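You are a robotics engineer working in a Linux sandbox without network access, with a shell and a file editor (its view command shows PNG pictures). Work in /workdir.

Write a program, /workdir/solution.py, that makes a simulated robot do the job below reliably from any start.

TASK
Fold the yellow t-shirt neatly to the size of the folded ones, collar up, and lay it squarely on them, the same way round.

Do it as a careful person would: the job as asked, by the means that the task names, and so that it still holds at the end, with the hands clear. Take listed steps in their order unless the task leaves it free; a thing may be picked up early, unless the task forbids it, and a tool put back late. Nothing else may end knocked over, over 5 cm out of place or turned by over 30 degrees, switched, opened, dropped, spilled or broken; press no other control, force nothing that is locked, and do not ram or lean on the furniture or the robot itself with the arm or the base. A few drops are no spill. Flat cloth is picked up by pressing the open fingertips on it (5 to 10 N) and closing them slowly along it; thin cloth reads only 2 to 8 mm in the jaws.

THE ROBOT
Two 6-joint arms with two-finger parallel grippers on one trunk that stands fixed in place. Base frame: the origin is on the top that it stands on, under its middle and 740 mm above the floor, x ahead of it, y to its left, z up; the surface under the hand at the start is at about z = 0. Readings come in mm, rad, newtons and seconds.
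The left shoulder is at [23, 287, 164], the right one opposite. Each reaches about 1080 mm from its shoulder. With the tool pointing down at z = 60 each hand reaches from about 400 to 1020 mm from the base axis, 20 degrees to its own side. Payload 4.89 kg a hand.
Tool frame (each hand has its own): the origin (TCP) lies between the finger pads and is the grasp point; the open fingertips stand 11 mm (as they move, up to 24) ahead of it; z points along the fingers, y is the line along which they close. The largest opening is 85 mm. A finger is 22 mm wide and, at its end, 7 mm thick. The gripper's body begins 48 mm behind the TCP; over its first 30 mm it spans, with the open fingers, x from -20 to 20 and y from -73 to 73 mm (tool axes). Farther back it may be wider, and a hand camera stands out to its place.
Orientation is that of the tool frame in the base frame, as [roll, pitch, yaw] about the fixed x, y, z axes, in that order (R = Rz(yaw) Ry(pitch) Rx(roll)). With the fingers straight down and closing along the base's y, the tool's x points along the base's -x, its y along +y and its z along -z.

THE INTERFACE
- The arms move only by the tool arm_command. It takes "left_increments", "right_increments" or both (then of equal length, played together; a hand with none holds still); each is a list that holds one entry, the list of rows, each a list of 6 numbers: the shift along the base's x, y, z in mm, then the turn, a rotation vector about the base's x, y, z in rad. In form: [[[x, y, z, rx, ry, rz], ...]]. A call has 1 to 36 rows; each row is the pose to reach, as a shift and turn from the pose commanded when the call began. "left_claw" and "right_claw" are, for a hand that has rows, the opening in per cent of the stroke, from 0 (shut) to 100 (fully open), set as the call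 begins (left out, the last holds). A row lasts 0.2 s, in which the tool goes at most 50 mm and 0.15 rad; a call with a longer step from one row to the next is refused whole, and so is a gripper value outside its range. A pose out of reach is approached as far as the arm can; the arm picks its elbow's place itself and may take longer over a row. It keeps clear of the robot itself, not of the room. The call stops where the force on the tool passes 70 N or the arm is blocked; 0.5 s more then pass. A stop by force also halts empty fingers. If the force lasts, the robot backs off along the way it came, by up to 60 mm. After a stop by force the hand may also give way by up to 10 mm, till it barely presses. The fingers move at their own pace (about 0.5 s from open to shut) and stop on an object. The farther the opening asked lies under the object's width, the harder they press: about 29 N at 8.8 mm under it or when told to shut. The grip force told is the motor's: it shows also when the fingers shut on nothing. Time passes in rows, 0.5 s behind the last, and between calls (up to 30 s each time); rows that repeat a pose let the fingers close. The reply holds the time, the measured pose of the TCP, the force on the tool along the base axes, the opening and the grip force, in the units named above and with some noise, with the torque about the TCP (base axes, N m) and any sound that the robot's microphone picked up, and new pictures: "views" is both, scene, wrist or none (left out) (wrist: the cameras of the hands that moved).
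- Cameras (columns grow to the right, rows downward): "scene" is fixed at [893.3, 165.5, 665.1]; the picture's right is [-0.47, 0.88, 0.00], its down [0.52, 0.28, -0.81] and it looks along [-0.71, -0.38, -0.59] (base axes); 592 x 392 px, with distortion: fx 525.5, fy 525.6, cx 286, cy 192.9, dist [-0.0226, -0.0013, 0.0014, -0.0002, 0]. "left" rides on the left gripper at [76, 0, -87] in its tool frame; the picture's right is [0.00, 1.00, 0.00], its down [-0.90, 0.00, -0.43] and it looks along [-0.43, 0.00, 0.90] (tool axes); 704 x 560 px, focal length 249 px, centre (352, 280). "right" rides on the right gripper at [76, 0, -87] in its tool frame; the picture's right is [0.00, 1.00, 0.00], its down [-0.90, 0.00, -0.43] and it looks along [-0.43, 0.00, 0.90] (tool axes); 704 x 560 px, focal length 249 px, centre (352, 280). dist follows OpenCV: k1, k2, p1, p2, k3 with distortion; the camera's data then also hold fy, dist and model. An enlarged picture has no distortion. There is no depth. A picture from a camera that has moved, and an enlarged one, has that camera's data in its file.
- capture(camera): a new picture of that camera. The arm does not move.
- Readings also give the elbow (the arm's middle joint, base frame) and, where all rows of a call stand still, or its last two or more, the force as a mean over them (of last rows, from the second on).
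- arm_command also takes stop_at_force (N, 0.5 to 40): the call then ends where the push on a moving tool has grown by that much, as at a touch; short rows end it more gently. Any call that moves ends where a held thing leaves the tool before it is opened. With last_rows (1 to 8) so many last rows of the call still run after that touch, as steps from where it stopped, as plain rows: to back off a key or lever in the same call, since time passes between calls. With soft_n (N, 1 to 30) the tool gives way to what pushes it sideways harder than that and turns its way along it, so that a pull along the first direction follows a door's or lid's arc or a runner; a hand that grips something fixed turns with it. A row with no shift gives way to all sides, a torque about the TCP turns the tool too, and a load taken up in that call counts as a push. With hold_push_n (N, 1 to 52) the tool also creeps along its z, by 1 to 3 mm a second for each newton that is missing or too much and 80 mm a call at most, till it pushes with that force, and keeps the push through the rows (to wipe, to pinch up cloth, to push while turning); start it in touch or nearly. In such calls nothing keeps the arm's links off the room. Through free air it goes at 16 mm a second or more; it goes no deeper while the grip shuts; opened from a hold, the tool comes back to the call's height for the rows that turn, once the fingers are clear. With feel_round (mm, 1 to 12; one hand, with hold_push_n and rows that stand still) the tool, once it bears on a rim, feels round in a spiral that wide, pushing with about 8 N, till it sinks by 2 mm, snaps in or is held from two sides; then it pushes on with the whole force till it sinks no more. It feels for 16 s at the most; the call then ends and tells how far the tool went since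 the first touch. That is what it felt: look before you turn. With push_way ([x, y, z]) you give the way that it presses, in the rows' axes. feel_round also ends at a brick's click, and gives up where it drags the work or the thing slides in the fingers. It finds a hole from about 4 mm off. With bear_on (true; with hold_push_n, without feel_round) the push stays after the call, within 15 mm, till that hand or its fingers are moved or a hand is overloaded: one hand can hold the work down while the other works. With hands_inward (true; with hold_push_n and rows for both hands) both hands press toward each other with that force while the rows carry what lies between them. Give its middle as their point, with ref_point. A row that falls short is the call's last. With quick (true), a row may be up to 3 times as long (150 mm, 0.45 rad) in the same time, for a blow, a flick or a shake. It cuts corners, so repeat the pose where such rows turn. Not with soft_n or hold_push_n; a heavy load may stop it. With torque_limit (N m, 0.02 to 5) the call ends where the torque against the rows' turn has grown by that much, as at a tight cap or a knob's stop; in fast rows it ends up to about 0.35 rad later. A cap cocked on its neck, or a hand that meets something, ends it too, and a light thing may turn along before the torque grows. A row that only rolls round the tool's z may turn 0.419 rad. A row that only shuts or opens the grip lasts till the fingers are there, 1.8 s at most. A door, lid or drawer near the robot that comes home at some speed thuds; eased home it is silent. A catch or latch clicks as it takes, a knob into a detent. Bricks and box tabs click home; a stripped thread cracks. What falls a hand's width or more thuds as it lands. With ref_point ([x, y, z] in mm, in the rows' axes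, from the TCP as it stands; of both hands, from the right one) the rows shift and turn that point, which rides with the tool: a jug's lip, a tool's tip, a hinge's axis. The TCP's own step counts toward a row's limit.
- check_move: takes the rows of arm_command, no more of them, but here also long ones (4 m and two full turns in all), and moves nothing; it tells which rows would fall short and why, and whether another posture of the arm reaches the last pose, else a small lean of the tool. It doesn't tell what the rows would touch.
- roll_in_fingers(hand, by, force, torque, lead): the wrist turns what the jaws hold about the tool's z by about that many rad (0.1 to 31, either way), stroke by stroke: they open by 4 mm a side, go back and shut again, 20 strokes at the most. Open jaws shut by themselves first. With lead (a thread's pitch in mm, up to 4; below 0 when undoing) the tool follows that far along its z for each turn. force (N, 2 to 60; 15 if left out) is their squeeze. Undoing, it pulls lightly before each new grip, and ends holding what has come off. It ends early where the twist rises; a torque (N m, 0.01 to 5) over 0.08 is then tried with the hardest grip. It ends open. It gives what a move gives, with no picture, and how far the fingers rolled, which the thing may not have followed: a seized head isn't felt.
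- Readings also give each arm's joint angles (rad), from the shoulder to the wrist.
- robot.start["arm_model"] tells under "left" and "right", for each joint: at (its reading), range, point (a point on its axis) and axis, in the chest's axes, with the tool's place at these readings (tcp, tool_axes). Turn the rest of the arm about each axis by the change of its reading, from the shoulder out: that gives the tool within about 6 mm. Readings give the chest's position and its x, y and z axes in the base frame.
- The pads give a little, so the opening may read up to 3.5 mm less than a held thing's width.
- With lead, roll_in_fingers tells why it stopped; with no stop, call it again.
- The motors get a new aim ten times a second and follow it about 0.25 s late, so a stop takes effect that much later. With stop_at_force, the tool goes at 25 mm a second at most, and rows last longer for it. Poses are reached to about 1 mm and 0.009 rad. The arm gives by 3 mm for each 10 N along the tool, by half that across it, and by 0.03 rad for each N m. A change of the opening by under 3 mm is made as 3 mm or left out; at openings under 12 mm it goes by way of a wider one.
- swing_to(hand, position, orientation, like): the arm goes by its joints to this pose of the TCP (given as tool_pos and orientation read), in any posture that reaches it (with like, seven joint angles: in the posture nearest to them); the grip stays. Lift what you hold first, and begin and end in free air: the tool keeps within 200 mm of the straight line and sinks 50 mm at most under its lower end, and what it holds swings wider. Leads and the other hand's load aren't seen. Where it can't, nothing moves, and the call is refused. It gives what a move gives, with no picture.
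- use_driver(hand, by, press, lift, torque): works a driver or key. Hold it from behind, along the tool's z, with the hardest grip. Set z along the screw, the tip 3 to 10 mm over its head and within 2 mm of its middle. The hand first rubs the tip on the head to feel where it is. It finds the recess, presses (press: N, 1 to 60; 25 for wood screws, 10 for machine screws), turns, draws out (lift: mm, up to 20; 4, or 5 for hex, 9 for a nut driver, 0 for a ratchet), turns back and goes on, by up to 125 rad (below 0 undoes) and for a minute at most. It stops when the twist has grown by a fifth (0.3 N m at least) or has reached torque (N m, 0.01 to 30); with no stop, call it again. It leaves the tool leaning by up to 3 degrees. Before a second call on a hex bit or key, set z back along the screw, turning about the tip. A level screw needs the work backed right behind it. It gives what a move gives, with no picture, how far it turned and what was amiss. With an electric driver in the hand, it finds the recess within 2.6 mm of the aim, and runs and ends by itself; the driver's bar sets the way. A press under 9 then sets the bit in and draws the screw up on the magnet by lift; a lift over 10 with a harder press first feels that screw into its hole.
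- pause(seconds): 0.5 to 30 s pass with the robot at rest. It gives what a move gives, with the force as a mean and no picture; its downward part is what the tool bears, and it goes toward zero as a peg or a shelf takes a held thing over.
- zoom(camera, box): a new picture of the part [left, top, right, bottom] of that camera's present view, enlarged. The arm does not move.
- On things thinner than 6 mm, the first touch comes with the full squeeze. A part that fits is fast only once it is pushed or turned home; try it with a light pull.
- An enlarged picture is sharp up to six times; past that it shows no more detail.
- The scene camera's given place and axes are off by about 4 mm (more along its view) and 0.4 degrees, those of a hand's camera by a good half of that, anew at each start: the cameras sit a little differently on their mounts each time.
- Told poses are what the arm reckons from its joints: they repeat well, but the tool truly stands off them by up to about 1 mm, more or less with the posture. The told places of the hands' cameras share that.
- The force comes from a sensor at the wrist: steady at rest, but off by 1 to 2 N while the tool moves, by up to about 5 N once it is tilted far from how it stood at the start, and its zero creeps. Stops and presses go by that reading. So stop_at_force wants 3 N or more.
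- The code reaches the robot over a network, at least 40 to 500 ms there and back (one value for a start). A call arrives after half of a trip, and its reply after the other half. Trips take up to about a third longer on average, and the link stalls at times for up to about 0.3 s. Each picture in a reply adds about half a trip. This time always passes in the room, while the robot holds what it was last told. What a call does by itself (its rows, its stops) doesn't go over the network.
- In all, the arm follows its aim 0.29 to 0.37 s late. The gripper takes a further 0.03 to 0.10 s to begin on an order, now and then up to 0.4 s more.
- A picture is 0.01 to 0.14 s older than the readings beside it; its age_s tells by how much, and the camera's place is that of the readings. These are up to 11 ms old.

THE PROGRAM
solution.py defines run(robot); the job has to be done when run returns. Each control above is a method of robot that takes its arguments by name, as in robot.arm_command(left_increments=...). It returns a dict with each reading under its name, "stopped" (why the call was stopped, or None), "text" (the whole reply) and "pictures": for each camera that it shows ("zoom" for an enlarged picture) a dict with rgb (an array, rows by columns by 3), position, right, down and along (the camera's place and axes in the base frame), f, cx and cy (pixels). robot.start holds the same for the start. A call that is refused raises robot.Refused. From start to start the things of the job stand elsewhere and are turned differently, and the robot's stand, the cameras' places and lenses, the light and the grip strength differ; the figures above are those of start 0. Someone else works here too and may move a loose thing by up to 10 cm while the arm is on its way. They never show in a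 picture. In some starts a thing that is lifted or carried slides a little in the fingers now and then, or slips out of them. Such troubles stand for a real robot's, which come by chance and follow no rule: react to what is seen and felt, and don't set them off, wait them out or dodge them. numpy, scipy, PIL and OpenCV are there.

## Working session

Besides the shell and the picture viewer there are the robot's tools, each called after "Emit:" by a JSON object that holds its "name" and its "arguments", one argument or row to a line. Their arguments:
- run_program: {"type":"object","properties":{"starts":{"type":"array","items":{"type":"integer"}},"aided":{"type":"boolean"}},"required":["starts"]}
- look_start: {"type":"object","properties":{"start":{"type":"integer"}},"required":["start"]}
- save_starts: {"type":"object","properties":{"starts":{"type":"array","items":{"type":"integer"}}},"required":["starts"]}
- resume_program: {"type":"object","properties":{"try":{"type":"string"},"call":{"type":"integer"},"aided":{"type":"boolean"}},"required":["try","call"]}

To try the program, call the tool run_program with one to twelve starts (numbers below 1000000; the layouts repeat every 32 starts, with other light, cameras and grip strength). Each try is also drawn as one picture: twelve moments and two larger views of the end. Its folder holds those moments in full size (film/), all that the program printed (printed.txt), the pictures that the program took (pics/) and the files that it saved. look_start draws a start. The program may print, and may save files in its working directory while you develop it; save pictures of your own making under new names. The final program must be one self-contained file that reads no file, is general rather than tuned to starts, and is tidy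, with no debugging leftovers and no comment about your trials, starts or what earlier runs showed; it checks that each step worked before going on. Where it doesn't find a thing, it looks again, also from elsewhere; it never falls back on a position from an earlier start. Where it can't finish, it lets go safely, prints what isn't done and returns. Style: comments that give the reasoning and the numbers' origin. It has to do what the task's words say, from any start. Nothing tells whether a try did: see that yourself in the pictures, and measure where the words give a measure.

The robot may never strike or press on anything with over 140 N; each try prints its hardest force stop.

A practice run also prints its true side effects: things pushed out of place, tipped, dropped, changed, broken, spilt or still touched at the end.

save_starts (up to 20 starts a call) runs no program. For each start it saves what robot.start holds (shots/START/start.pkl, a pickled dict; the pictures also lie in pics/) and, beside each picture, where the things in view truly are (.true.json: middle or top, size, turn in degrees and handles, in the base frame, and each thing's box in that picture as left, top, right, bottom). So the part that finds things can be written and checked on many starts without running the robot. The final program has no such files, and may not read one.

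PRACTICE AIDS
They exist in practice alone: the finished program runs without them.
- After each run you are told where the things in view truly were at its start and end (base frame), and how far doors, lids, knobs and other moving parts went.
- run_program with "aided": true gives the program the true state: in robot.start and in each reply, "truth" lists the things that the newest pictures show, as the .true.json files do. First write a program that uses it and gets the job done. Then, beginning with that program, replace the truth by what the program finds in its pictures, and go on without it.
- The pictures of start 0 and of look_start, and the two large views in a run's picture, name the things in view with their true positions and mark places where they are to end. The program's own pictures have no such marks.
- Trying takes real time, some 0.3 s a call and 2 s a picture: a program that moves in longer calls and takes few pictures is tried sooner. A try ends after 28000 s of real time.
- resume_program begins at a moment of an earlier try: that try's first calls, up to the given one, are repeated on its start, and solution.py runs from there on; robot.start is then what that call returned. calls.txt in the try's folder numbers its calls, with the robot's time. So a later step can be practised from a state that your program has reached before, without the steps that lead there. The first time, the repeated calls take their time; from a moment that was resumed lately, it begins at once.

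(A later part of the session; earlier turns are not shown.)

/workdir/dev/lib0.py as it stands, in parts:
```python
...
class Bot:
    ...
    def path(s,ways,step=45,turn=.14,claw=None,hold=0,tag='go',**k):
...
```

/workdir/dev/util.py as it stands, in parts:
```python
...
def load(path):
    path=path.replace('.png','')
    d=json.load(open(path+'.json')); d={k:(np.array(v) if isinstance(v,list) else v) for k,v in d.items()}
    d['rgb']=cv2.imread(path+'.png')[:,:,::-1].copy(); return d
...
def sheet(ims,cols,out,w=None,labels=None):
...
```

Emit:
{"name": "run_program", "arguments": {
  "starts": [0,15,17,19,13,9,8,26,25,29,21,18],
  "aided": true
}}

```text
start 0: the program ran to its end; ended at 31 s after 11 calls; force stops 0; side effects: none; picture: runs/006_start0/film.png
truly, at the start (base frame, mm): yellow t-shirt middle [361.0, -59.0, 26.0], its own corners (two of the hem, then the upper outer ends) [[344.0, -52.0, 1.0], [374.0, -111.0, 1.0], [393.0, -149.0, 5.0], [300.0, 18.0, 1.0]], the middle of its top edge [353.0, -174.0, 1.0], 24% lying open; folded teal t-shirt middle [279.0, 293.0, 31.0], turned 122.0 degrees; folded blue t-shirt middle [274.0, 288.0, 10.0], turned 120.0 degrees
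truly, at the end (base frame, mm): yellow t-shirt middle [261.0, -200.0, 14.0], its own corners (two of the hem, then the upper outer ends) [[301.0, -163.0, 2.0], [496.0, -205.0, 7.0], [372.0, -267.0, 1.0], [62.0, -108.0, 1.0]], the middle of its top edge [157.0, -240.0, 5.0], 40% lying open; folded teal t-shirt middle [279.0, 293.0, 31.0], turned 122.0 degrees; folded blue t-shirt middle [274.0, 288.0, 10.0], turned 120.0 degrees
begin wall 1798398176.7550642
variant 0 (45, 20, 0, 1)
look real 3.8 t 1.9 | l [419.9, 259.5, 380.0] F[-0.1, -0.3, 0.6] o85.0 | r [399.7, -110.6, 400.7] F[0.4, -0.4, -0.2] o85.0 
over real 12.0 t 6.3 | l [284.5, 27.0, 34.4] F[-0.1, 0.0, 1.2] o37.8 | r [453.7, -89.9, 33.8] F[0.1, 0.4, 0.3] o38.2 
press real 30.6 t 7.8 | l [284.9, 26.9, 32.4] F[-0.1, 0.0, 1.4] o37.8 | r [453.7, -90.1, 29.2] F[0.1, 0.1, 1.0] o38.2 
shut real 139.7 t 14.2 | l [285.1, 26.4, 28.9] F[-0.4, 0.9, 6.7] o5.9 | r [454.1, -89.7, 28.8] F[-1.4, -0.1, 6.0] o3.9 
lift real 80.6 t 17.8 | l [149.1, -109.4, 397.6] F[1.1, 0.0, 0.4] o5.5 | r [489.5, -110.6, 397.5] F[-0.8, 0.1, -0.9] o3.9 
stretch real 44.9 t 21.2 | r [533.9, -110.5, 397.0] F[-3.6, -0.1, -0.6] o3.9 stopped in row 6 (right hand): the force on the tool changed by as much as was asked; the commanded pose now lies on the row's line, as far along as the tool got
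span 382.80241639780695 {'name': 'yellow t-shirt', 'centre': [347.0, -115.0, 275.0], 'corners': [[534.0, -93.0, 381.0], [143.0, -83.0, 371.0], [134.0, -132.0, 304.0], [549.0, -176.0, 302.0]], 'top_z': 391.0, 'own_corners': [[419.0, -103.0, 260.0], [546.0, -176.0, 312.0], [425.0, -133.0, 49.0], [150.0, -103.0, 362.0]], 'lies_open': 0.16, 'neck': [211.0, -128.0, 162.0]}
lay real 26.3 t 23.2 | l [134.1, -199.8, 389.4] F[2.3, 0.0, 0.5] o5.9 | r [505.4, -236.0, 388.5] F[-2.3, 0.6, -0.5] o3.9 
still real 27.5 t 25.3 | l [133.4, -199.9, 389.6] F[-0.1, 0.3, 0.9] o51.1 | r [505.4, -236.0, 388.1] F[0.2, 0.4, -0.5] o50.3 
look real 6.7 t 29.8 | l [420.2, 259.4, 380.3] F[0.2, -0.3, 0.7] o85.0 | r [340.9, -110.0, 520.3] F[0.5, -0.3, -0.2] o85.0 
{'name': 'yellow t-shirt', 'centre': [261.0, -200.0, 14.0], 'corners': [[495.0, -200.0, 17.0], [65.0, -96.0, 2.0], [82.0, -228.0, 4.0], [378.0, -307.0, 2.0]], 'top_z': 46.0, 'own_corners': [[301.0, -163.0, 2.0], [496.0, -205.0, 7.0], [372.0, -267.0, 1.0], [62.0, -108.0, 1.0]], 'lies_open': 0.4, 'neck': [157.0, -240.0, 5.0]}
end wall 1798398551.9505966

start 15: the program ran to its end; ended at 26 s after 11 calls; force stops 0; side effects: none; picture: runs/006_start15/film.png
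truly, at the start (base frame, mm): yellow t-shirt middle [370.0, -73.0, 26.0], its own corners (two of the hem, then the upper outer ends) [[353.0, -66.0, 1.0], [385.0, -124.0, 1.0], [406.0, -161.0, 5.0], [306.0, 3.0, 1.0]], the middle of its top edge [367.0, -188.0, 1.0], 24% lying open; folded teal t-shirt middle [300.0, 351.0, 31.0], turned 101.0 degrees; folded blue t-shirt middle [290.0, 339.0, 10.0], turned 98.0 degrees
truly, at the end (base frame, mm): yellow t-shirt middle [429.0, -202.0, 18.0], its own corners (two of the hem, then the upper outer ends) [[509.0, -156.0, 2.0], [570.0, -232.0, -96.0], [461.0, -164.0, 5.0], [355.0, -181.0, 48.0]], the middle of its top edge [270.0, -206.0, 2.0], 24% lying open; folded teal t-shirt middle [300.0, 351.0, 31.0], turned 101.0 degrees; folded blue t-shirt middle [290.0, 339.0, 10.0], turned 98.0 degrees
begin wall 1798398175.5915017
variant 15 (45, 20, 1, 1)
look real 4.2 t 2.5 | l [420.0, 260.4, 379.4] F[0.4, -0.1, -0.2] o85.1 | r [399.4, -110.2, 399.9] F[0.9, 0.7, 1.3] o85.1 
over real 11.1 t 6.5 | l [289.6, 10.4, 35.2] F[0.0, -0.5, 0.2] o38.0 | r [465.0, -101.0, 33.9] F[-0.5, 0.1, 0.4] o38.0 
press real 33.7 t 7.7 | l [289.9, 10.9, 29.4] F[-0.4, 0.2, 0.5] o38.0 | r [464.8, -101.1, 29.8] F[0.0, 0.3, 0.8] o38.0 
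shut real 77.0 t 10.8 | l [290.6, 10.7, 27.3] F[1.0, 1.1, 7.5] o5.3 | r [465.2, -100.3, 27.6] F[0.3, -0.3, 7.3] o4.0 
lift real 69.4 t 14.1 | l [148.7, -109.8, 397.7] F[0.5, 0.1, -0.5] o5.0 | r [489.4, -110.9, 396.9] F[-0.8, 0.0, -0.4] o3.6 
stretch real 56.1 t 17.8 | r [547.6, -110.7, 397.9] F[-3.3, 0.4, -0.4] o3.6 stopped in row 8 (right hand): the force on the tool changed by as much as was asked; the commanded pose now lies on the row's line, as far along as the tool got
span 397.6018360118575 {'name': 'yellow t-shirt', 'centre': [360.0, -119.0, 285.0], 'corners': [[567.0, -111.0, 382.0], [128.0, -105.0, 380.0], [131.0, -110.0, 374.0], [558.0, -154.0, 304.0]], 'top_z': 394.0, 'own_corners': [[435.0, -112.0, 260.0], [545.0, -124.0, 298.0], [451.0, -137.0, 60.0], [175.0, -109.0, 368.0]], 'lies_open': 0.14, 'neck': [227.0, -122.0, 171.0]}
lay real 27.7 t 19.3 | l [136.7, -170.7, 392.2] F[2.0, 0.0, -0.6] o5.0 | r [525.9, -193.6, 390.9] F[-2.3, 0.4, 0.2] o3.6 
still real 31.8 t 21.1 | l [136.7, -170.2, 392.2] F[0.4, 0.3, -0.1] o50.8 | r [526.2, -193.4, 391.3] F[-0.1, -0.1, 0.5] o51.2 
look real 17.6 t 24.9 | l [419.4, 259.5, 379.9] F[0.0, -0.4, -0.7] o85.1 | r [340.0, -110.8, 519.4] F[0.3, 0.1, 0.7] o85.1 
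{'name': 'yellow t-shirt', 'centre': [429.0, -202.0, 18.0], 'corners': [[590.0, -237.0, -72.0], [588.0, -165.0, -16.0], [252.0, -185.0, 26.0], [251.0, -226.0, 32.0]], 'top_z': 68.0, 'own_corners': [[509.0, -156.0, 2.0], [570.0, -232.0, -96.0], [461.0, -164.0, 5.0], [355.0, -181.0, 48.0]], 'lies_open': 0.24, 'neck': [270.0, -206.0, 2.0]}
end wall 1798398506.8364446

start 17: the program ran to its end; ended at 24 s after 11 calls; force stops 0; side effects: none; picture: runs/006_start17/film.png
truly, at the start (base frame, mm): yellow t-shirt middle [350.0, -7.0, 26.0], its own corners (two of the hem, then the upper outer ends) [[336.0, 6.0, 1.0], [344.0, -61.0, 1.0], [350.0, -102.0, 5.0], [319.0, 86.0, 1.0]], the middle of its top edge [304.0, -113.0, 1.0], 24% lying open; folded teal t-shirt middle [281.0, 324.0, 31.0], turned 102.0 degrees; folded blue t-shirt middle [271.0, 312.0, 10.0], turned 100.0 degrees
truly, at the end (base frame, mm): yellow t-shirt middle [279.0, 44.0, 18.0], its own corners (two of the hem, then the upper outer ends) [[327.0, 131.0, 2.0], [509.0, 19.0, 16.0], [396.0, 5.0, 1.0], [41.0, 74.0, 13.0]], the middle of its top edge [180.0, 12.0, 2.0], 33% lying open; folded teal t-shirt middle [281.0, 324.0, 31.0], turned 102.0 degrees; folded blue t-shirt middle [271.0, 312.0, 10.0], turned 100.0 degrees
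begin wall 1798398215.98072
variant 17 (35, 15, 0, -1)
look real 4.2 t 2.0 | l [419.6, 259.7, 379.4] F[0.0, -0.3, 0.2] o85.3 | r [400.0, -110.1, 400.3] F[0.1, -0.2, -0.2] o85.3 
over real 10.9 t 5.3 | l [303.7, 104.1, 34.8] F[-0.1, -0.5, 0.6] o29.9 | r [428.8, -72.4, 33.8] F[-0.1, -0.4, 0.5] o29.9 
press real 19.3 t 6.4 | l [303.5, 104.1, 30.5] F[-0.4, -0.2, 0.8] o29.9 | r [428.9, -72.3, 30.0] F[0.0, -0.2, 1.0] o29.9 
shut real 50.4 t 8.8 | l [303.6, 104.0, 28.2] F[-0.9, 0.7, 6.2] o2.3 | r [429.6, -72.4, 28.2] F[-1.0, -0.6, 5.8] o3.1 
lift real 54.6 t 12.2 | l [149.9, -109.5, 397.5] F[0.4, 0.5, -0.3] o2.3 | r [489.7, -110.2, 396.9] F[-0.3, -0.2, 0.0] o3.1 
stretch real 48.3 t 15.8 | r [552.1, -109.9, 398.0] F[-3.0, -0.1, 0.2] o3.1 
span 401.5006600243641 {'name': 'yellow t-shirt', 'centre': [357.0, -113.0, 266.0], 'corners': [[585.0, -150.0, 309.0], [553.0, -92.0, 383.0], [124.0, -89.0, 343.0], [121.0, -119.0, 365.0]], 'top_z': 389.0, 'own_corners': [[420.0, -89.0, 252.0], [592.0, -143.0, 312.0], [446.0, -141.0, 42.0], [122.0, -113.0, 351.0]], 'lies_open': 0.19, 'neck': [227.0, -139.0, 153.0]}
lay real 37.6 t 18.6 | l [112.2, 32.5, 380.2] F[1.6, 0.2, -0.6] o2.3 | r [502.7, 48.6, 382.3] F[-1.6, -0.1, -0.1] o3.1 stopped in row 7 (left hand): the arm was blocked (forearm on something outside); the commanded pose is now the measured one
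still real 25.9 t 20.3 | l [112.1, 32.5, 380.0] F[0.2, 0.1, -0.2] o50.7 | r [502.8, 48.5, 382.5] F[0.0, 0.2, 0.1] o51.2 
look real 9.8 t 24.1 | l [419.7, 259.7, 380.1] F[-0.2, -0.1, -0.1] o84.8 | r [340.2, -110.1, 520.6] F[-0.2, -0.3, -0.1] o85.3 
{'name': 'yellow t-shirt', 'centre': [279.0, 44.0, 18.0], 'corners': [[507.0, 11.0, 24.0], [483.0, 65.0, 2.0], [44.0, 88.0, 16.0], [73.0, 39.0, 3.0]], 'top_z': 55.0, 'own_corners': [[327.0, 131.0, 2.0], [509.0, 19.0, 16.0], [396.0, 5.0, 1.0], [41.0, 74.0, 13.0]], 'lies_open': 0.33, 'neck': [180.0, 12.0, 2.0]}
end wall 1798398480.343684

start 19: the program ran to its end; ended at 21 s after 11 calls; force stops 0; side effects: none; picture: runs/006_start19/film.png
truly, at the start (base frame, mm): yellow t-shirt middle [310.0, -84.0, 26.0], its own corners (two of the hem, then the upper outer ends) [[293.0, -74.0, 1.0], [317.0, -137.0, 1.0], [332.0, -176.0, 5.0], [258.0, 0.0, 1.0]], the middle of its top edge [289.0, -197.0, 1.0], 24% lying open; folded teal t-shirt middle [371.0, 338.0, 31.0], turned 80.0 degrees; folded blue t-shirt middle [361.0, 340.0, 10.0], turned 77.0 degrees
truly, at the end (base frame, mm): yellow t-shirt middle [395.0, -10.0, 14.0], its own corners (two of the hem, then the upper outer ends) [[451.0, -24.0, 2.0], [571.0, -75.0, -41.0], [448.0, -79.0, 1.0], [252.0, 100.0, 6.0]], the middle of its top edge [249.0, -42.0, 4.0], 38% lying open
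begin wall 1798398176.5898638
variant 19 (35, 15, 1, -1)
look real 3.7 t 1.8 | l [419.5, 260.6, 379.8] F[1.0, -0.1, 0.4] o85.3 | r [399.9, -110.4, 399.8] F[0.1, -0.6, -0.1] o85.3 
over real 10.4 t 5.2 | l [239.5, 13.9, 34.5] F[0.0, 0.6, 0.5] o30.0 | r [401.9, -128.8, 34.7] F[-0.5, -0.5, 1.0] o30.0 
press real 23.3 t 6.3 | l [239.7, 14.2, 30.2] F[0.9, -0.1, 0.2] o30.0 | r [402.0, -128.7, 31.9] F[-0.2, -0.7, 0.8] o30.0 
shut real 55.0 t 8.8 | l [240.0, 13.7, 27.4] F[-0.4, 1.7, 5.7] o3.5 | r [402.1, -128.5, 28.4] F[-0.6, -1.2, 6.7] o3.2 
lift real 55.6 t 11.6 | l [149.8, -110.0, 397.3] F[0.6, 0.4, -0.6] o3.5 | r [489.8, -111.0, 398.2] F[-0.4, -1.1, -0.4] o3.2 
stretch real 66.0 t 16.0 | r [571.1, -109.9, 398.3] F[-3.5, -0.6, 0.0] o3.2 stopped in row 10 (right hand): the force on the tool changed by as much as was asked; the commanded pose now lies on the row's line, as far along as the tool got
span 419.70096497387283 {'name': 'yellow t-shirt', 'centre': [372.0, -119.0, 283.0], 'corners': [[588.0, -112.0, 372.0], [134.0, -109.0, 378.0], [134.0, -109.0, 378.0], [566.0, -154.0, 300.0]], 'top_z': 392.0, 'own_corners': [[442.0, -114.0, 259.0], [577.0, -137.0, 296.0], [465.0, -148.0, 65.0], [177.0, -111.0, 361.0]], 'lies_open': 0.15, 'neck': [240.0, -128.0, 171.0]}
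lay real 26.0 t 17.6 | l [121.5, -11.8, 385.4] F[2.8, 0.0, 0.5] o3.5 | r [533.2, -8.5, 388.7] F[-2.6, -1.1, 0.1] o3.2 stopped in row 5 (left hand): the arm was blocked (forearm on something outside); the commanded pose is now the measured one
still real 35.5 t 19.2 | l [121.4, -12.3, 385.8] F[0.7, -0.3, -0.3] o51.6 | r [534.0, -8.5, 388.5] F[-0.3, -0.6, 0.4] o50.8 
look real 10.8 t 20.3 | l [121.7, -12.8, 344.8] F[0.0, 0.1, -0.4] o85.3 | r [534.6, -8.1, 346.2] F[0.2, -0.7, -1.4] o84.8 stopped in row 3 (left hand): the arm was blocked; the commanded pose is now the measured one
{'name': 'yellow t-shirt', 'centre': [395.0, -10.0, 14.0], 'corners': [[579.0, 23.0, -11.0], [270.0, 131.0, 2.0], [205.0, -47.0, 14.0], [571.0, -85.0, -7.0]], 'top_z': 49.0, 'own_corners': [[451.0, -24.0, 2.0], [570.0, -75.0, -41.0], [448.0, -79.0, 1.0], [252.0, 100.0, 6.0]], 'lies_open': 0.38, 'neck': [249.0, -42.0, 4.0]}
end wall 1798398466.519325

start 13: the program ran to its end; ended at 29 s after 11 calls; force stops 0; side effects: none; picture: runs/006_start13/film.png
truly, at the start (base frame, mm): yellow t-shirt middle [302.0, -30.0, 26.0], its own corners (two of the hem, then the upper outer ends) [[283.0, -30.0, 1.0], [334.0, -73.0, 1.0], [366.0, -100.0, 5.0], [215.0, 18.0, 1.0]], the middle of its top edge [340.0, -139.0, 1.0], 24% lying open; folded teal t-shirt middle [372.0, 292.0, 31.0], turned 96.0 degrees; folded blue t-shirt middle [360.0, 284.0, 10.0], turned 93.0 degrees
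truly, at the end (base frame, mm): yellow t-shirt middle [260.0, -242.0, 14.0], its own corners (two of the hem, then the upper outer ends) [[301.0, -216.0, 2.0], [486.0, -267.0, 4.0], [356.0, -305.0, 1.0], [122.0, -128.0, 19.0]], the middle of its top edge [159.0, -311.0, 3.0], 38% lying open
begin wall 1798398176.2924376
variant 13 (60, 25, 0, 1)
look real 4.1 t 2.3 | l [419.2, 260.2, 379.8] F[0.1, 0.2, -0.6] o85.3 | r [399.3, -109.8, 400.2] F[-0.2, -0.2, 0.9] o85.3 
over real 11.2 t 7.1 | l [202.3, 18.7, 34.8] F[-0.2, 0.0, 0.3] o51.3 | r [395.6, -22.4, 34.4] F[-0.1, -0.1, 0.7] o51.3 
press real 29.2 t 8.6 | l [202.7, 18.9, 30.3] F[-0.3, -0.4, 0.4] o51.3 | r [395.4, -22.6, 29.5] F[0.4, -0.3, 1.6] o51.3 
shut real 144.6 t 15.2 | l [203.7, 18.3, 28.3] F[0.8, 0.6, 7.2] o6.8 | r [395.5, -22.1, 28.1] F[-1.2, -1.0, 6.8] o4.9 
lift real 77.8 t 18.6 | l [149.3, -109.7, 397.5] F[1.5, 0.1, -0.8] o6.5 | r [489.1, -111.0, 398.0] F[-1.2, 0.6, 0.2] o4.9 
stretch real 50.2 t 21.4 | r [519.0, -109.9, 397.6] F[-3.8, -0.5, 0.8] o4.1 stopped in row 5 (right hand): the force on the tool changed by as much as was asked; the commanded pose now lies on the row's line, as far along as the tool got
span 367.80039423578654 {'name': 'yellow t-shirt', 'centre': [337.0, -115.0, 280.0], 'corners': [[518.0, -87.0, 379.0], [143.0, -85.0, 378.0], [136.0, -142.0, 296.0], [539.0, -166.0, 303.0]], 'top_z': 395.0, 'own_corners': [[405.0, -100.0, 261.0], [538.0, -164.0, 314.0], [422.0, -122.0, 52.0], [149.0, -108.0, 368.0]], 'lies_open': 0.16, 'neck': [199.0, -147.0, 171.0]}
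lay real 37.7 t 23.6 | l [131.0, -245.4, 385.9] F[2.5, 0.2, -0.6] o6.5 | r [487.5, -278.4, 385.0] F[-1.7, 1.0, 0.1] o4.1 
still real 19.4 t 25.6 | l [130.3, -244.9, 386.2] F[-0.5, 0.2, -0.2] o50.8 | r [487.4, -278.6, 384.7] F[0.8, 0.8, 0.4] o51.3 
look real 6.3 t 27.6 | l [131.6, -243.6, 369.1] F[3.4, 7.2, 5.2] o85.3 | r [487.4, -278.4, 342.5] F[-0.1, 0.0, 1.5] o85.3 
{'name': 'yellow t-shirt', 'centre': [260.0, -242.0, 14.0], 'corners': [[480.0, -238.0, 4.0], [110.0, -118.0, 3.0], [119.0, -299.0, 9.0], [487.0, -269.0, 15.0]], 'top_z': 49.0, 'own_corners': [[301.0, -216.0, 2.0], [486.0, -267.0, 4.0], [356.0, -305.0, 1.0], [122.0, -128.0, 19.0]], 'lies_open': 0.38, 'neck': [159.0, -311.0, 3.0]}
end wall 1798398559.9087625

start 9: the program ran to its end; ended at 29 s after 11 calls; force stops 0; side effects: none; picture: runs/006_start9/film.png
truly, at the start (base frame, mm): yellow t-shirt middle [309.0, -103.0, 26.0], its own corners (two of the hem, then the upper outer ends) [[291.0, -100.0, 1.0], [334.0, -151.0, 1.0], [361.0, -183.0, 5.0], [232.0, -42.0, 1.0]], the middle of its top edge [329.0, -217.0, 1.0], 24% lying open
truly, at the end (base frame, mm): yellow t-shirt middle [461.0, -209.0, 8.0], its own corners (two of the hem, then the upper outer ends) [[537.0, -164.0, 2.0], [563.0, -227.0, -119.0], [458.0, -178.0, 1.0], [424.0, -229.0, 51.0]], the middle of its top edge [286.0, -215.0, 9.0], 29% lying open; folded teal t-shirt middle [276.0, 277.0, 31.0], turned 115.0 degrees; folded blue t-shirt middle [269.0, 272.0, 10.0], turned 112.0 degrees
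begin wall 1798398174.5273018
variant 9 (60, 25, 1, 1)
look real 4.7 t 3.2 | l [420.6, 259.5, 380.4] F[0.3, 0.0, 0.0] o85.2 | r [400.0, -109.3, 400.1] F[-0.5, 0.1, -0.6] o85.2 
over real 12.7 t 7.2 | l [219.0, -38.5, 34.1] F[0.0, 0.1, 0.3] o51.1 | r [401.2, -111.4, 34.5] F[0.4, -0.1, 0.2] o51.1 
press real 24.5 t 8.4 | l [219.2, -38.4, 29.1] F[0.5, 0.0, 0.6] o51.1 | r [401.5, -111.3, 29.4] F[0.3, 0.1, 0.8] o51.1 
shut real 121.3 t 14.6 | l [219.9, -39.4, 27.1] F[-0.3, 1.3, 8.1] o6.5 | r [401.9, -111.0, 27.2] F[0.2, 1.3, 7.1] o5.2 
lift real 81.7 t 18.3 | l [148.9, -109.0, 397.3] F[1.2, -0.2, -0.2] o6.0 | r [489.4, -110.0, 397.4] F[-1.3, 0.1, -0.7] o4.8 
stretch real 52.2 t 21.4 | r [535.2, -110.6, 397.5] F[-4.1, 0.1, -0.1] o4.8 stopped in row 6 (right hand): the force on the tool changed by as much as was asked; the commanded pose now lies on the row's line, as far along as the tool got
span 384.301886542338 {'name': 'yellow t-shirt', 'centre': [357.0, -119.0, 291.0], 'corners': [[562.0, -114.0, 375.0], [126.0, -104.0, 387.0], [131.0, -114.0, 376.0], [546.0, -159.0, 315.0]], 'top_z': 399.0, 'own_corners': [[438.0, -111.0, 273.0], [536.0, -124.0, 307.0], [448.0, -146.0, 70.0], [168.0, -110.0, 372.0]], 'lies_open': 0.14, 'neck': [229.0, -119.0, 179.0]}
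lay real 21.2 t 22.7 | l [136.5, -185.2, 390.7] F[3.1, 0.5, 0.2] o6.0 | r [515.8, -194.3, 391.0] F[-3.5, 0.6, -0.4] o4.8 
still real 26.3 t 24.4 | l [136.2, -184.9, 391.4] F[0.1, 0.0, 0.2] o51.1 | r [516.8, -194.2, 391.2] F[-0.4, 0.2, 0.0] o51.6 
look real 23.3 t 28.6 | l [419.5, 259.4, 379.9] F[-0.2, -0.4, 0.7] o85.2 | r [339.8, -109.8, 520.1] F[-0.8, -0.5, -0.3] o85.2 
{'name': 'yellow t-shirt', 'centre': [461.0, -209.0, 8.0], 'corners': [[613.0, -222.0, -53.0], [567.0, -118.0, 1.0], [267.0, -201.0, 2.0], [385.0, -299.0, 10.0]], 'top_z': 53.0, 'own_corners': [[537.0, -164.0, 2.0], [563.0, -227.0, -119.0], [458.0, -178.0, 1.0], [424.0, -229.0, 51.0]], 'lies_open': 0.29, 'neck': [286.0, -215.0, 9.0]}
end wall 1798398544.8938928

start 8: the program ran to its end; ended at 29 s after 11 calls; force stops 0; side effects: none; picture: runs/006_start8/film.png
truly, at the start (base frame, mm): yellow t-shirt middle [299.0, -2.0, 26.0], its own corners (two of the hem, then the upper outer ends) [[282.0, 4.0, 1.0], [317.0, -53.0, 1.0], [339.0, -89.0, 5.0], [232.0, 70.0, 1.0]], the middle of its top edge [302.0, -117.0, 1.0], 24% lying open; folded teal t-shirt middle [287.0, 251.0, 31.0], turned 85.0 degrees; folded blue t-shirt middle [278.0, 253.0, 10.0], turned 82.0 degrees
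truly, at the end (base frame, mm): yellow t-shirt middle [299.0, -2.0, 26.0], its own corners (two of the hem, then the upper outer ends) [[282.0, 4.0, 1.0], [317.0, -53.0, 1.0], [339.0, -89.0, 5.0], [232.0, 70.0, 1.0]], the middle of its top edge [302.0, -117.0, 1.0], 24% lying open; folded teal t-shirt middle [287.0, 251.0, 31.0], turned 85.0 degrees; folded blue t-shirt middle [278.0, 253.0, 10.0], turned 82.0 degrees
begin wall 1798398176.462737
variant 8 (45, 20, 0, -1)
look real 3.6 t 1.9 | l [419.1, 260.1, 379.5] F[0.0, 0.0, 0.3] o85.1 | r [399.9, -110.1, 399.6] F[0.3, 0.4, 0.1] o85.1 
over real 3.4 t 5.1 | l [264.7, 110.1, 243.6] F[-0.3, 1.1, -0.3] o38.9 | r [396.4, -45.6, 247.3] F[-0.5, 0.3, -0.3] o38.0 stopped in row 8 (left hand): the arm was blocked; the commanded pose is now the measured one
press real 2.2 t 6.2 | l [265.0, 109.9, 238.6] F[-0.5, 0.4, 0.1] o38.9 | r [396.3, -45.4, 241.7] F[-0.1, 0.4, 0.1] o38.0 
shut real 4.1 t 7.8 | l [264.8, 110.1, 231.0] F[-0.6, 0.4, 0.5] o0.0 | r [395.6, -46.0, 234.6] F[0.3, 0.1, 0.0] o0.0 
lift real 4.0 t 9.8 | l [248.7, 87.3, 220.8] F[-0.5, 0.6, 0.3] o0.0 | r [395.2, -39.7, 222.6] F[0.0, 0.2, -0.2] o0.0 stopped in row 3 (left hand): the arm was blocked; the commanded pose is now the measured one
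stretch real 23.1 t 23.0 | r [640.1, -110.0, 399.9] F[-0.1, 0.0, 0.2] o0.0 
span 473.37124965506723 {'name': 'yellow t-shirt', 'centre': [299.0, -2.0, 26.0], 'corners': [[412.0, -36.0, 5.0], [361.0, 77.0, 31.0], [198.0, 88.0, 8.0], [267.0, -112.0, 8.0]], 'top_z': 73.0, 'own_corners': [[282.0, 4.0, 1.0], [317.0, -53.0, 1.0], [339.0, -89.0, 5.0], [232.0, 70.0, 1.0]], 'lies_open': 0.24, 'neck': [302.0, -117.0, 1.0]}
lay real 4.2 t 24.8 | l [242.6, 75.2, 226.7] F[-0.4, 0.7, -0.3] o0.0 | r [635.5, -100.8, 398.6] F[0.0, 0.0, 0.3] o0.0 stopped in row 2 (left hand): the arm was blocked (forearm on something outside); the commanded pose is now the measured one
still real 1.9 t 26.4 | l [242.6, 75.0, 226.7] F[-0.3, 0.7, -0.3] o50.8 | r [635.5, -100.9, 398.5] F[0.0, -0.1, 0.3] o51.3 
look real 4.7 t 28.9 | l [246.9, 68.8, 260.9] F[-0.1, 0.6, -0.6] o84.9 | r [628.1, -101.5, 269.1] F[0.0, 0.1, -0.2] o85.1 stopped in row 6 (left hand): the arm was blocked (forearm on something outside); the commanded pose is now the measured one
{'name': 'yellow t-shirt', 'centre': [299.0, -2.0, 26.0], 'corners': [[412.0, -36.0, 5.0], [361.0, 77.0, 31.0], [198.0, 88.0, 8.0], [267.0, -112.0, 8.0]], 'top_z': 73.0, 'own_corners': [[282.0, 4.0, 1.0], [317.0, -53.0, 1.0], [339.0, -89.0, 5.0], [232.0, 70.0, 1.0]], 'lies_open': 0.24, 'neck': [302.0, -117.0, 1.0]}
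end wall 1798398229.8000367

start 26: the program ran to its end; ended at 21 s after 11 calls; force stops 0; side effects: none; picture: runs/006_start26/film.png
truly, at the start (base frame, mm): yellow t-shirt middle [318.0, -45.0, 26.0], its own corners (two of the hem, then the upper outer ends) [[303.0, -33.0, 1.0], [316.0, -99.0, 1.0], [324.0, -140.0, 5.0], [280.0, 46.0, 1.0]], the middle of its top edge [279.0, -154.0, 1.0], 24% lying open; folded teal t-shirt middle [282.0, 238.0, 31.0], turned 67.0 degrees; folded blue t-shirt middle [273.0, 233.0, 10.0], turned 65.0 degrees
truly, at the end (base frame, mm): yellow t-shirt middle [251.0, -17.0, 16.0], its own corners (two of the hem, then the upper outer ends) [[304.0, -15.0, 3.0], [469.0, 18.0, 5.0], [402.0, -57.0, 1.0], [80.0, 51.0, 1.0]], the middle of its top edge [187.0, -28.0, 2.0], 36% lying open; folded teal t-shirt middle [282.0, 238.0, 31.0], turned 67.0 degrees
begin wall 1798398213.624701
variant 26 (45, 20, 1, -1)
look real 4.4 t 1.9 | l [419.7, 259.9, 379.4] F[0.1, -0.1, -0.2] o85.3 | r [399.5, -110.2, 400.5] F[0.4, 0.2, -0.3] o85.3 
over real 11.1 t 5.3 | l [267.2, 58.1, 34.0] F[0.0, 0.0, 0.0] o38.1 | r [397.9, -101.1, 33.7] F[0.2, -0.3, 0.8] o38.4 
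press real 22.2 t 6.5 | l [268.1, 59.0, 30.4] F[0.1, -0.4, 0.6] o38.1 | r [398.0, -101.1, 30.2] F[0.0, -0.3, 1.1] o38.4 
shut real 68.6 t 9.1 | l [268.6, 58.0, 27.3] F[1.0, 0.1, 7.5] o4.8 | r [398.2, -101.3, 27.9] F[-0.1, 0.5, 7.0] o4.1 
lift real 81.9 t 12.2 | l [149.0, -109.4, 397.0] F[0.2, 0.1, -0.7] o4.8 | r [489.3, -110.2, 397.3] F[-0.2, 0.1, -0.6] o3.7 
stretch real 60.5 t 16.1 | r [556.1, -109.6, 398.5] F[-3.4, 0.0, -0.3] o3.7 stopped in row 9 (right hand): the force on the tool changed by as much as was asked; the commanded pose now lies on the row's line, as far along as the tool got
span 404.7033605000087 {'name': 'yellow t-shirt', 'centre': [364.0, -117.0, 284.0], 'corners': [[576.0, -110.0, 381.0], [128.0, -106.0, 380.0], [128.0, -106.0, 380.0], [566.0, -149.0, 303.0]], 'top_z': 395.0, 'own_corners': [[432.0, -109.0, 258.0], [554.0, -119.0, 299.0], [451.0, -144.0, 62.0], [176.0, -109.0, 368.0]], 'lies_open': 0.14, 'neck': [233.0, -119.0, 173.0]}
lay real 26.1 t 17.9 | l [125.9, -11.2, 384.5] F[2.6, -0.2, -0.8] o4.8 | r [522.6, -7.9, 387.9] F[-2.9, -0.1, -0.3] o3.7 stopped in row 5 (left hand): the arm was blocked (forearm on something outside); the commanded pose is now the measured one
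still real 25.4 t 19.5 | l [126.0, -11.7, 384.8] F[-0.4, -0.2, -0.3] o51.3 | r [523.2, -7.6, 388.2] F[-0.4, 0.1, 0.2] o51.3 
look real 3.6 t 20.6 | l [126.3, -12.2, 367.1] F[0.2, 0.0, -0.5] o85.3 | r [523.8, -7.5, 370.9] F[0.6, -0.1, -0.6] o85.3 stopped in row 3 (left hand): the arm was blocked; the commanded pose is now the measured one
{'name': 'yellow t-shirt', 'centre': [251.0, -17.0, 16.0], 'corners': [[394.0, -116.0, 2.0], [448.0, 45.0, 2.0], [29.0, 45.0, 2.0], [64.0, -6.0, 7.0]], 'top_z': 50.0, 'own_corners': [[304.0, -15.0, 3.0], [469.0, 18.0, 5.0], [402.0, -57.0, 1.0], [80.0, 51.0, 1.0]], 'lies_open': 0.36, 'neck': [187.0, -28.0, 2.0]}
end wall 1798398520.1241393

start 25: the program ran to its end; ended at 25 s after 11 calls; force stops 0; side effects: none; picture: runs/006_start25/film.png
truly, at the start (base frame, mm): yellow t-shirt middle [328.0, 47.0, 26.0], its own corners (two of the hem, then the upper outer ends) [[311.0, 55.0, 1.0], [338.0, -6.0, 1.0], [356.0, -44.0, 5.0], [270.0, 127.0, 1.0]], the middle of its top edge [315.0, -68.0, 1.0], 24% lying open; folded teal t-shirt middle [336.0, 285.0, 31.0], turned 71.0 degrees; folded blue t-shirt middle [327.0, 283.0, 10.0], turned 69.0 degrees
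truly, at the end (base frame, mm): yellow t-shirt middle [258.0, -221.0, 15.0], its own corners (two of the hem, then the upper outer ends) [[305.0, -179.0, 1.0], [490.0, -195.0, 4.0], [371.0, -277.0, 1.0], [86.0, -134.0, 1.0]], the middle of its top edge [162.0, -266.0, 6.0], 39% lying open
begin wall 1798398215.598534
variant 25 (45, 28, 0, 1)
look real 4.2 t 1.8 | l [419.7, 260.5, 380.1] F[0.1, -0.6, 0.4] o85.3 | r [400.1, -110.1, 399.9] F[0.3, 0.3, 0.1] o85.3 
over real 11.7 t 6.2 | l [261.3, 131.6, 34.4] F[-0.1, -0.8, 1.0] o38.5 | r [411.6, 16.4, 34.8] F[0.3, 0.2, 0.4] o38.0 
press real 28.5 t 7.8 | l [261.0, 131.4, 31.0] F[-0.6, -0.8, 0.5] o38.5 | r [411.9, 16.7, 30.0] F[-0.1, 0.3, 1.2] o38.0 
shut real 70.1 t 10.7 | l [261.6, 130.8, 28.7] F[-0.5, -0.2, 6.5] o6.0 | r [411.9, 16.7, 28.7] F[-1.7, -0.3, 7.4] o4.4 
lift real 95.1 t 14.6 | l [149.9, -109.2, 397.2] F[2.0, 0.4, -0.4] o5.2 | r [489.1, -110.4, 398.0] F[-1.5, -0.1, -0.2] o4.4 
stretch real 44.1 t 17.6 | r [523.6, -110.0, 397.6] F[-4.1, -0.5, -0.2] o4.4 stopped in row 5 (right hand): the force on the tool changed by as much as was asked; the commanded pose now lies on the row's line, as far along as the tool got
span 371.4027598174252 {'name': 'yellow t-shirt', 'centre': [341.0, -117.0, 282.0], 'corners': [[529.0, -88.0, 358.0], [141.0, -83.0, 376.0], [130.0, -135.0, 289.0], [527.0, -169.0, 298.0]], 'top_z': 393.0, 'own_corners': [[415.0, -106.0, 265.0], [523.0, -171.0, 308.0], [423.0, -131.0, 56.0], [153.0, -106.0, 368.0]], 'lies_open': 0.17, 'neck': [203.0, -140.0, 172.0]}
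lay real 28.1 t 19.7 | l [132.9, -231.0, 386.9] F[2.8, -0.4, 0.3] o5.7 | r [498.7, -235.8, 387.4] F[-3.7, 0.2, -0.3] o4.4 
still real 31.2 t 21.9 | l [132.3, -231.8, 387.1] F[0.0, 0.0, 0.3] o50.7 | r [498.6, -236.1, 387.5] F[-0.2, 0.3, 0.2] o50.7 
look real 3.5 t 23.4 | l [132.2, -232.2, 355.4] F[-0.1, -0.4, -0.5] o84.8 | r [499.2, -236.0, 355.6] F[-0.6, 0.2, -0.2] o84.8 stopped in row 3 (left hand): the arm was blocked (arm near the other arm); the commanded pose is now the measured one
{'name': 'yellow t-shirt', 'centre': [258.0, -221.0, 15.0], 'corners': [[495.0, -192.0, 11.0], [66.0, -121.0, 12.0], [95.0, -268.0, 6.0], [375.0, -317.0, 9.0]], 'top_z': 52.0, 'own_corners': [[305.0, -179.0, 1.0], [490.0, -195.0, 4.0], [371.0, -277.0, 1.0], [86.0, -134.0, 1.0]], 'lies_open': 0.39, 'neck': [162.0, -266.0, 6.0]}
end wall 1798398535.8333282

start 29: the program ran to its end; ended at 29 s after 11 calls; force stops 0; side effects: none; picture: runs/006_start29/film.png
truly, at the start (base frame, mm): yellow t-shirt middle [301.0, 23.0, 26.0], its own corners (two of the hem, then the upper outer ends) [[282.0, 27.0, 1.0], [324.0, -25.0, 1.0], [350.0, -58.0, 5.0], [225.0, 87.0, 1.0]], the middle of its top edge [317.0, -91.0, 1.0], 24% lying open; folded teal t-shirt middle [306.0, 251.0, 31.0], turned 101.0 degrees; folded blue t-shirt middle [295.0, 239.0, 10.0], turned 99.0 degrees
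truly, at the end (base frame, mm): yellow t-shirt middle [301.0, 23.0, 26.0], its own corners (two of the hem, then the upper outer ends) [[282.0, 27.0, 1.0], [324.0, -25.0, 1.0], [350.0, -58.0, 5.0], [225.0, 87.0, 1.0]], the middle of its top edge [317.0, -91.0, 1.0], 24% lying open; folded teal t-shirt middle [306.0, 251.0, 31.0], turned 101.0 degrees; folded blue t-shirt middle [295.0, 239.0, 10.0], turned 99.0 degrees
begin wall 1798398216.1305904
variant 29 (45, 28, 1, 1)
look real 5.3 t 2.4 | l [419.6, 259.8, 380.2] F[0.2, -0.4, -0.3] o85.3 | r [399.6, -110.3, 400.5] F[-0.1, -0.5, 0.0] o85.3 
over real 3.1 t 5.4 | l [265.4, 130.5, 242.0] F[0.6, 0.3, 0.2] o38.5 | r [392.7, -14.1, 246.2] F[-0.4, -0.6, -0.1] o38.5 stopped in row 8 (left hand): the arm was blocked; the commanded pose is now the measured one
press real 2.4 t 6.7 | l [265.7, 130.4, 237.0] F[0.3, 0.1, -0.5] o38.5 | r [392.5, -14.8, 240.4] F[-0.1, -0.2, 0.4] o38.5 
shut real 4.1 t 8.3 | l [265.6, 130.4, 231.0] F[0.1, 0.4, 0.2] o0.0 | r [392.8, -14.8, 235.5] F[-0.3, -0.4, 0.4] o0.0 
lift real 3.0 t 9.7 | l [261.5, 127.3, 227.4] F[0.6, -0.1, 0.1] o0.0 | r [393.0, -11.1, 231.9] F[0.2, -0.3, 0.1] o0.0 stopped in row 2 (left hand): the arm was blocked (forearm on something outside); the commanded pose is now the measured one
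stretch real 25.4 t 23.2 | r [639.4, -110.6, 400.0] F[-0.3, -0.1, -0.1] o0.0 
span 478.6716828892221 {'name': 'yellow t-shirt', 'centre': [301.0, 23.0, 26.0], 'corners': [[416.0, 3.0, 5.0], [352.0, 109.0, 31.0], [189.0, 100.0, 8.0], [282.0, -90.0, 8.0]], 'top_z': 73.0, 'own_corners': [[282.0, 27.0, 1.0], [324.0, -25.0, 1.0], [350.0, -58.0, 5.0], [225.0, 87.0, 1.0]], 'lies_open': 0.24, 'neck': [317.0, -91.0, 1.0]}
lay real 5.0 t 24.4 | l [260.9, 124.0, 228.7] F[-0.1, 0.3, 0.3] o0.0 | r [639.0, -113.5, 400.3] F[-0.1, -0.9, 0.4] o0.0 stopped in row 2 (left hand): the arm was blocked (forearm on something outside); the commanded pose is now the measured one
still real 1.9 t 26.2 | l [261.0, 124.4, 229.4] F[0.3, 0.0, 0.0] o51.5 | r [639.1, -111.8, 399.7] F[0.3, -0.1, 0.2] o51.2 
look real 4.6 t 27.9 | l [263.0, 124.6, 250.4] F[0.4, 0.4, -0.6] o85.3 | r [639.0, -111.9, 292.5] F[-0.1, -0.5, 0.4] o85.3 stopped in row 5 (left hand): the arm was blocked (forearm on something outside); the commanded pose is now the measured one
{'name': 'yellow t-shirt', 'centre': [301.0, 23.0, 26.0], 'corners': [[416.0, 3.0, 5.0], [352.0, 109.0, 31.0], [189.0, 100.0, 8.0], [282.0, -90.0, 8.0]], 'top_z': 73.0, 'own_corners': [[282.0, 27.0, 1.0], [324.0, -25.0, 1.0], [350.0, -58.0, 5.0], [225.0, 87.0, 1.0]], 'lies_open': 0.24, 'neck': [317.0, -91.0, 1.0]}
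end wall 1798398274.4567282

start 21: the program ran to its end; ended at 28 s after 11 calls; force stops 0; side effects: none; picture: runs/006_start21/film.png
truly, at the start (base frame, mm): yellow t-shirt middle [284.0, 16.0, 26.0], its own corners (two of the hem, then the upper outer ends) [[268.0, 27.0, 1.0], [287.0, -37.0, 1.0], [300.0, -77.0, 5.0], [238.0, 104.0, 1.0]], the middle of its top edge [256.0, -95.0, 1.0], 24% lying open; folded teal t-shirt middle [317.0, 385.0, 31.0], turned 95.0 degrees; folded blue t-shirt middle [305.0, 377.0, 10.0], turned 92.0 degrees
truly, at the end (base frame, mm): yellow t-shirt middle [284.0, 16.0, 26.0], its own corners (two of the hem, then the upper outer ends) [[268.0, 27.0, 1.0], [287.0, -37.0, 1.0], [300.0, -77.0, 5.0], [238.0, 104.0, 1.0]], the middle of its top edge [256.0, -95.0, 1.0], 24% lying open; folded teal t-shirt middle [317.0, 385.0, 31.0], turned 95.0 degrees; folded blue t-shirt middle [305.0, 377.0, 10.0], turned 92.0 degrees
begin wall 1798398214.3012757
variant 21 (25, 14, 0, -1)
look real 4.7 t 2.2 | l [419.7, 259.7, 379.5] F[-0.1, -0.6, -0.6] o85.1 | r [399.5, -110.2, 400.3] F[0.5, -0.4, 0.2] o85.1 
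over real 2.9 t 4.8 | l [267.8, 153.5, 240.9] F[-0.1, 0.0, -0.3] o21.2 | r [380.1, -50.8, 245.3] F[-0.2, 0.4, -0.1] o21.2 stopped in row 8 (left hand): the arm was blocked; the commanded pose is now the measured one
press real 1.6 t 6.0 | l [267.7, 153.5, 236.1] F[-0.3, 0.0, 0.1] o21.2 | r [380.7, -51.1, 239.8] F[-0.2, -0.1, 0.5] o21.2 
shut real 4.5 t 7.7 | l [267.7, 153.7, 230.2] F[0.6, -0.6, -0.5] o0.0 | r [380.3, -52.1, 233.9] F[0.1, -0.1, 0.3] o0.0 
lift real 2.9 t 8.9 | l [265.7, 151.4, 228.3] F[-0.2, -0.4, -0.3] o0.0 | r [379.5, -50.4, 232.6] F[-0.3, 0.4, -0.7] o0.0 stopped in row 2 (left hand): the arm was blocked; the commanded pose is now the measured one
stretch real 21.8 t 22.4 | r [640.4, -110.0, 399.3] F[-1.0, 0.5, 0.0] o0.0 
span 487.84601054021135 {'name': 'yellow t-shirt', 'centre': [284.0, 16.0, 26.0], 'corners': [[383.0, -45.0, 5.0], [364.0, 77.0, 31.0], [210.0, 129.0, 8.0], [224.0, -82.0, 8.0]], 'top_z': 73.0, 'own_corners': [[268.0, 27.0, 1.0], [287.0, -37.0, 1.0], [300.0, -77.0, 5.0], [238.0, 104.0, 1.0]], 'lies_open': 0.24, 'neck': [256.0, -95.0, 1.0]}
lay real 3.2 t 23.6 | l [264.8, 151.6, 228.9] F[-0.2, 0.2, -0.3] o0.0 | r [639.9, -107.0, 399.7] F[0.3, 0.5, -0.4] o0.0 stopped in row 2 (left hand): the arm was blocked (forearm on something outside); the commanded pose is now the measured one
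still real 2.4 t 25.4 | l [264.7, 151.6, 228.4] F[-0.1, 0.2, -0.2] o50.8 | r [639.7, -108.8, 399.6] F[-0.4, 1.2, -0.2] o51.5 
look real 3.9 t 27.0 | l [266.3, 152.0, 252.0] F[-1.3, -0.3, -0.8] o84.9 | r [639.1, -107.9, 285.9] F[-0.4, 0.6, -0.1] o85.1 stopped in row 5 (left hand): the arm was blocked (forearm on something outside); the commanded pose is now the measured one
{'name': 'yellow t-shirt', 'centre': [284.0, 16.0, 26.0], 'corners': [[383.0, -45.0, 5.0], [364.0, 77.0, 31.0], [210.0, 129.0, 8.0], [224.0, -82.0, 8.0]], 'top_z': 73.0, 'own_corners': [[268.0, 27.0, 1.0], [287.0, -37.0, 1.0], [300.0, -77.0, 5.0], [238.0, 104.0, 1.0]], 'lies_open': 0.24, 'neck': [256.0, -95.0, 1.0]}
end wall 1798398265.1730306

start 18: the program ran to its end; ended at 33 s after 11 calls; force stops 0; side effects: none; picture: runs/006_start18/film.png
truly, at the start (base frame, mm): yellow t-shirt middle [296.0, 27.0, 26.0], its own corners (two of the hem, then the upper outer ends) [[277.0, 25.0, 1.0], [332.0, -13.0, 1.0], [366.0, -37.0, 5.0], [205.0, 67.0, 1.0]], the middle of its top edge [343.0, -78.0, 1.0], 24% lying open; folded teal t-shirt middle [321.0, 408.0, 31.0], turned 108.0 degrees
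truly, at the end (base frame, mm): yellow t-shirt middle [283.0, -106.0, 9.0], its own corners (two of the hem, then the upper outer ends) [[344.0, -72.0, 6.0], [503.0, -217.0, 12.0], [416.0, 76.0, 1.0], [73.0, -136.0, 8.0]], the middle of its top edge [168.0, 2.0, 2.0], 60% lying open
begin wall 1798398213.9302876
variant 18 (25, 14, 1, -1)
look real 5.5 t 3.1 | l [420.6, 259.4, 379.9] F[-0.2, 0.3, 0.3] o85.1 | r [400.2, -109.4, 400.0] F[0.1, -0.8, -0.3] o85.1 
over real 11.3 t 7.3 | l [180.2, 68.3, 34.5] F[-0.3, 0.4, 1.1] o21.1 | r [397.6, 41.4, 34.4] F[0.1, 0.5, 0.5] o21.1 
press real 22.0 t 8.7 | l [180.5, 68.1, 31.1] F[-0.4, 0.5, 0.8] o21.1 | r [397.8, 40.9, 29.6] F[-0.3, 0.1, 1.1] o21.1 
shut real 118.5 t 15.1 | l [181.1, 67.5, 28.3] F[-0.8, 1.1, 6.6] o3.3 | r [397.8, 41.6, 28.0] F[-0.7, -0.6, 7.4] o4.4 
lift real 60.1 t 18.4 | l [149.5, -110.1, 398.0] F[0.3, 0.2, -1.2] o2.9 | r [490.4, -110.7, 397.3] F[-0.2, 0.1, -0.5] o4.0 
stretch real 58.8 t 23.8 | r [587.0, -109.6, 399.7] F[-3.2, 0.2, -0.7] o3.5 stopped in row 11 (right hand): the force on the tool changed by as much as was asked; the commanded pose now lies on the row's line, as far along as the tool got
span 435.90510435185314 {'name': 'yellow t-shirt', 'centre': [378.0, -115.0, 277.0], 'corners': [[601.0, -113.0, 368.0], [147.0, -85.0, 340.0], [136.0, -116.0, 347.0], [588.0, -146.0, 311.0]], 'top_z': 386.0, 'own_corners': [[443.0, -105.0, 253.0], [590.0, -139.0, 297.0], [476.0, -138.0, 62.0], [143.0, -104.0, 338.0]], 'lies_open': 0.16, 'neck': [250.0, -130.0, 163.0]}
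lay real 44.6 t 28.2 | l [94.7, -162.0, 96.1] F[1.9, 0.5, 0.2] o2.9 | r [521.0, -169.0, 91.8] F[-2.0, 0.7, -0.1] o3.5 
still real 12.1 t 30.2 | l [95.3, -161.1, 94.6] F[3.2, 2.5, -2.9] o50.4 | r [521.2, -168.5, 92.0] F[0.3, 0.4, 0.0] o51.7 
look real 4.4 t 32.0 | l [95.6, -160.5, 98.7] F[4.9, 3.6, -3.4] o84.7 | r [521.4, -168.3, 134.3] F[-0.1, 0.1, -0.6] o85.1 
{'name': 'yellow t-shirt', 'centre': [283.0, -106.0, 9.0], 'corners': [[427.0, 78.0, 9.0], [198.0, 49.0, 2.0], [60.0, -174.0, 7.0], [501.0, -225.0, 3.0]], 'top_z': 45.0, 'own_corners': [[344.0, -72.0, 6.0], [503.0, -217.0, 12.0], [416.0, 76.0, 1.0], [73.0, -136.0, 8.0]], 'lies_open': 0.6, 'neck': [168.0, 2.0, 2.0]}
end wall 1798398554.475575
```

```bash
cd /workdir; ls runs/006_start0/pics | grep png | tr '\n' ' '; cat runs/006_start0/pics/*zoom.json | head -c 400; cat > tmp/t.py <<'E'
import sys; sys.path.insert(0,'dev')
from util import *
f=lambda s,p,i: load(sorted(glob.glob(f'runs/006_start{s}/pics/*{p}.png'))[i])['rgb']
sheet([f(0,'zoom',0),f(0,'zoom',1),f(18,'scene',-1),f(18,'right',-1)],2,'tmp/a.png',w=700)
E
python3 tmp/t.py
```

```text
000_left.png 000_right.png 000_scene.png 001_left.png 001_right.png 002_zoom.png 006_left.png 006_right.png 008_scene.png 009_right.png 009_scene.png 010_scene.png 012_left.png 012_right.png 014_zoom.png {"position": [342.8, -112.1, 499.9], "right": [-0.0, 1.0, 0.0027], "down": [0.9703, -0.0007, 0.2422], "along": [0.2422, 0.0025, -0.9703], "f": 995.9, "cx": 244.0, "cy": 492.0, "age_s": 0.139}{"position": [284.1, -110.7, 620.5], "right": [0.0042, 1.0, -0.0014], "down": [0.9702, -0.0038, 0.242], "along": [0.242, -0.0024, -0.9702], "f": 497.9, "cx": 352.0, "cy": 520.0, "age_s": 0.114}
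```

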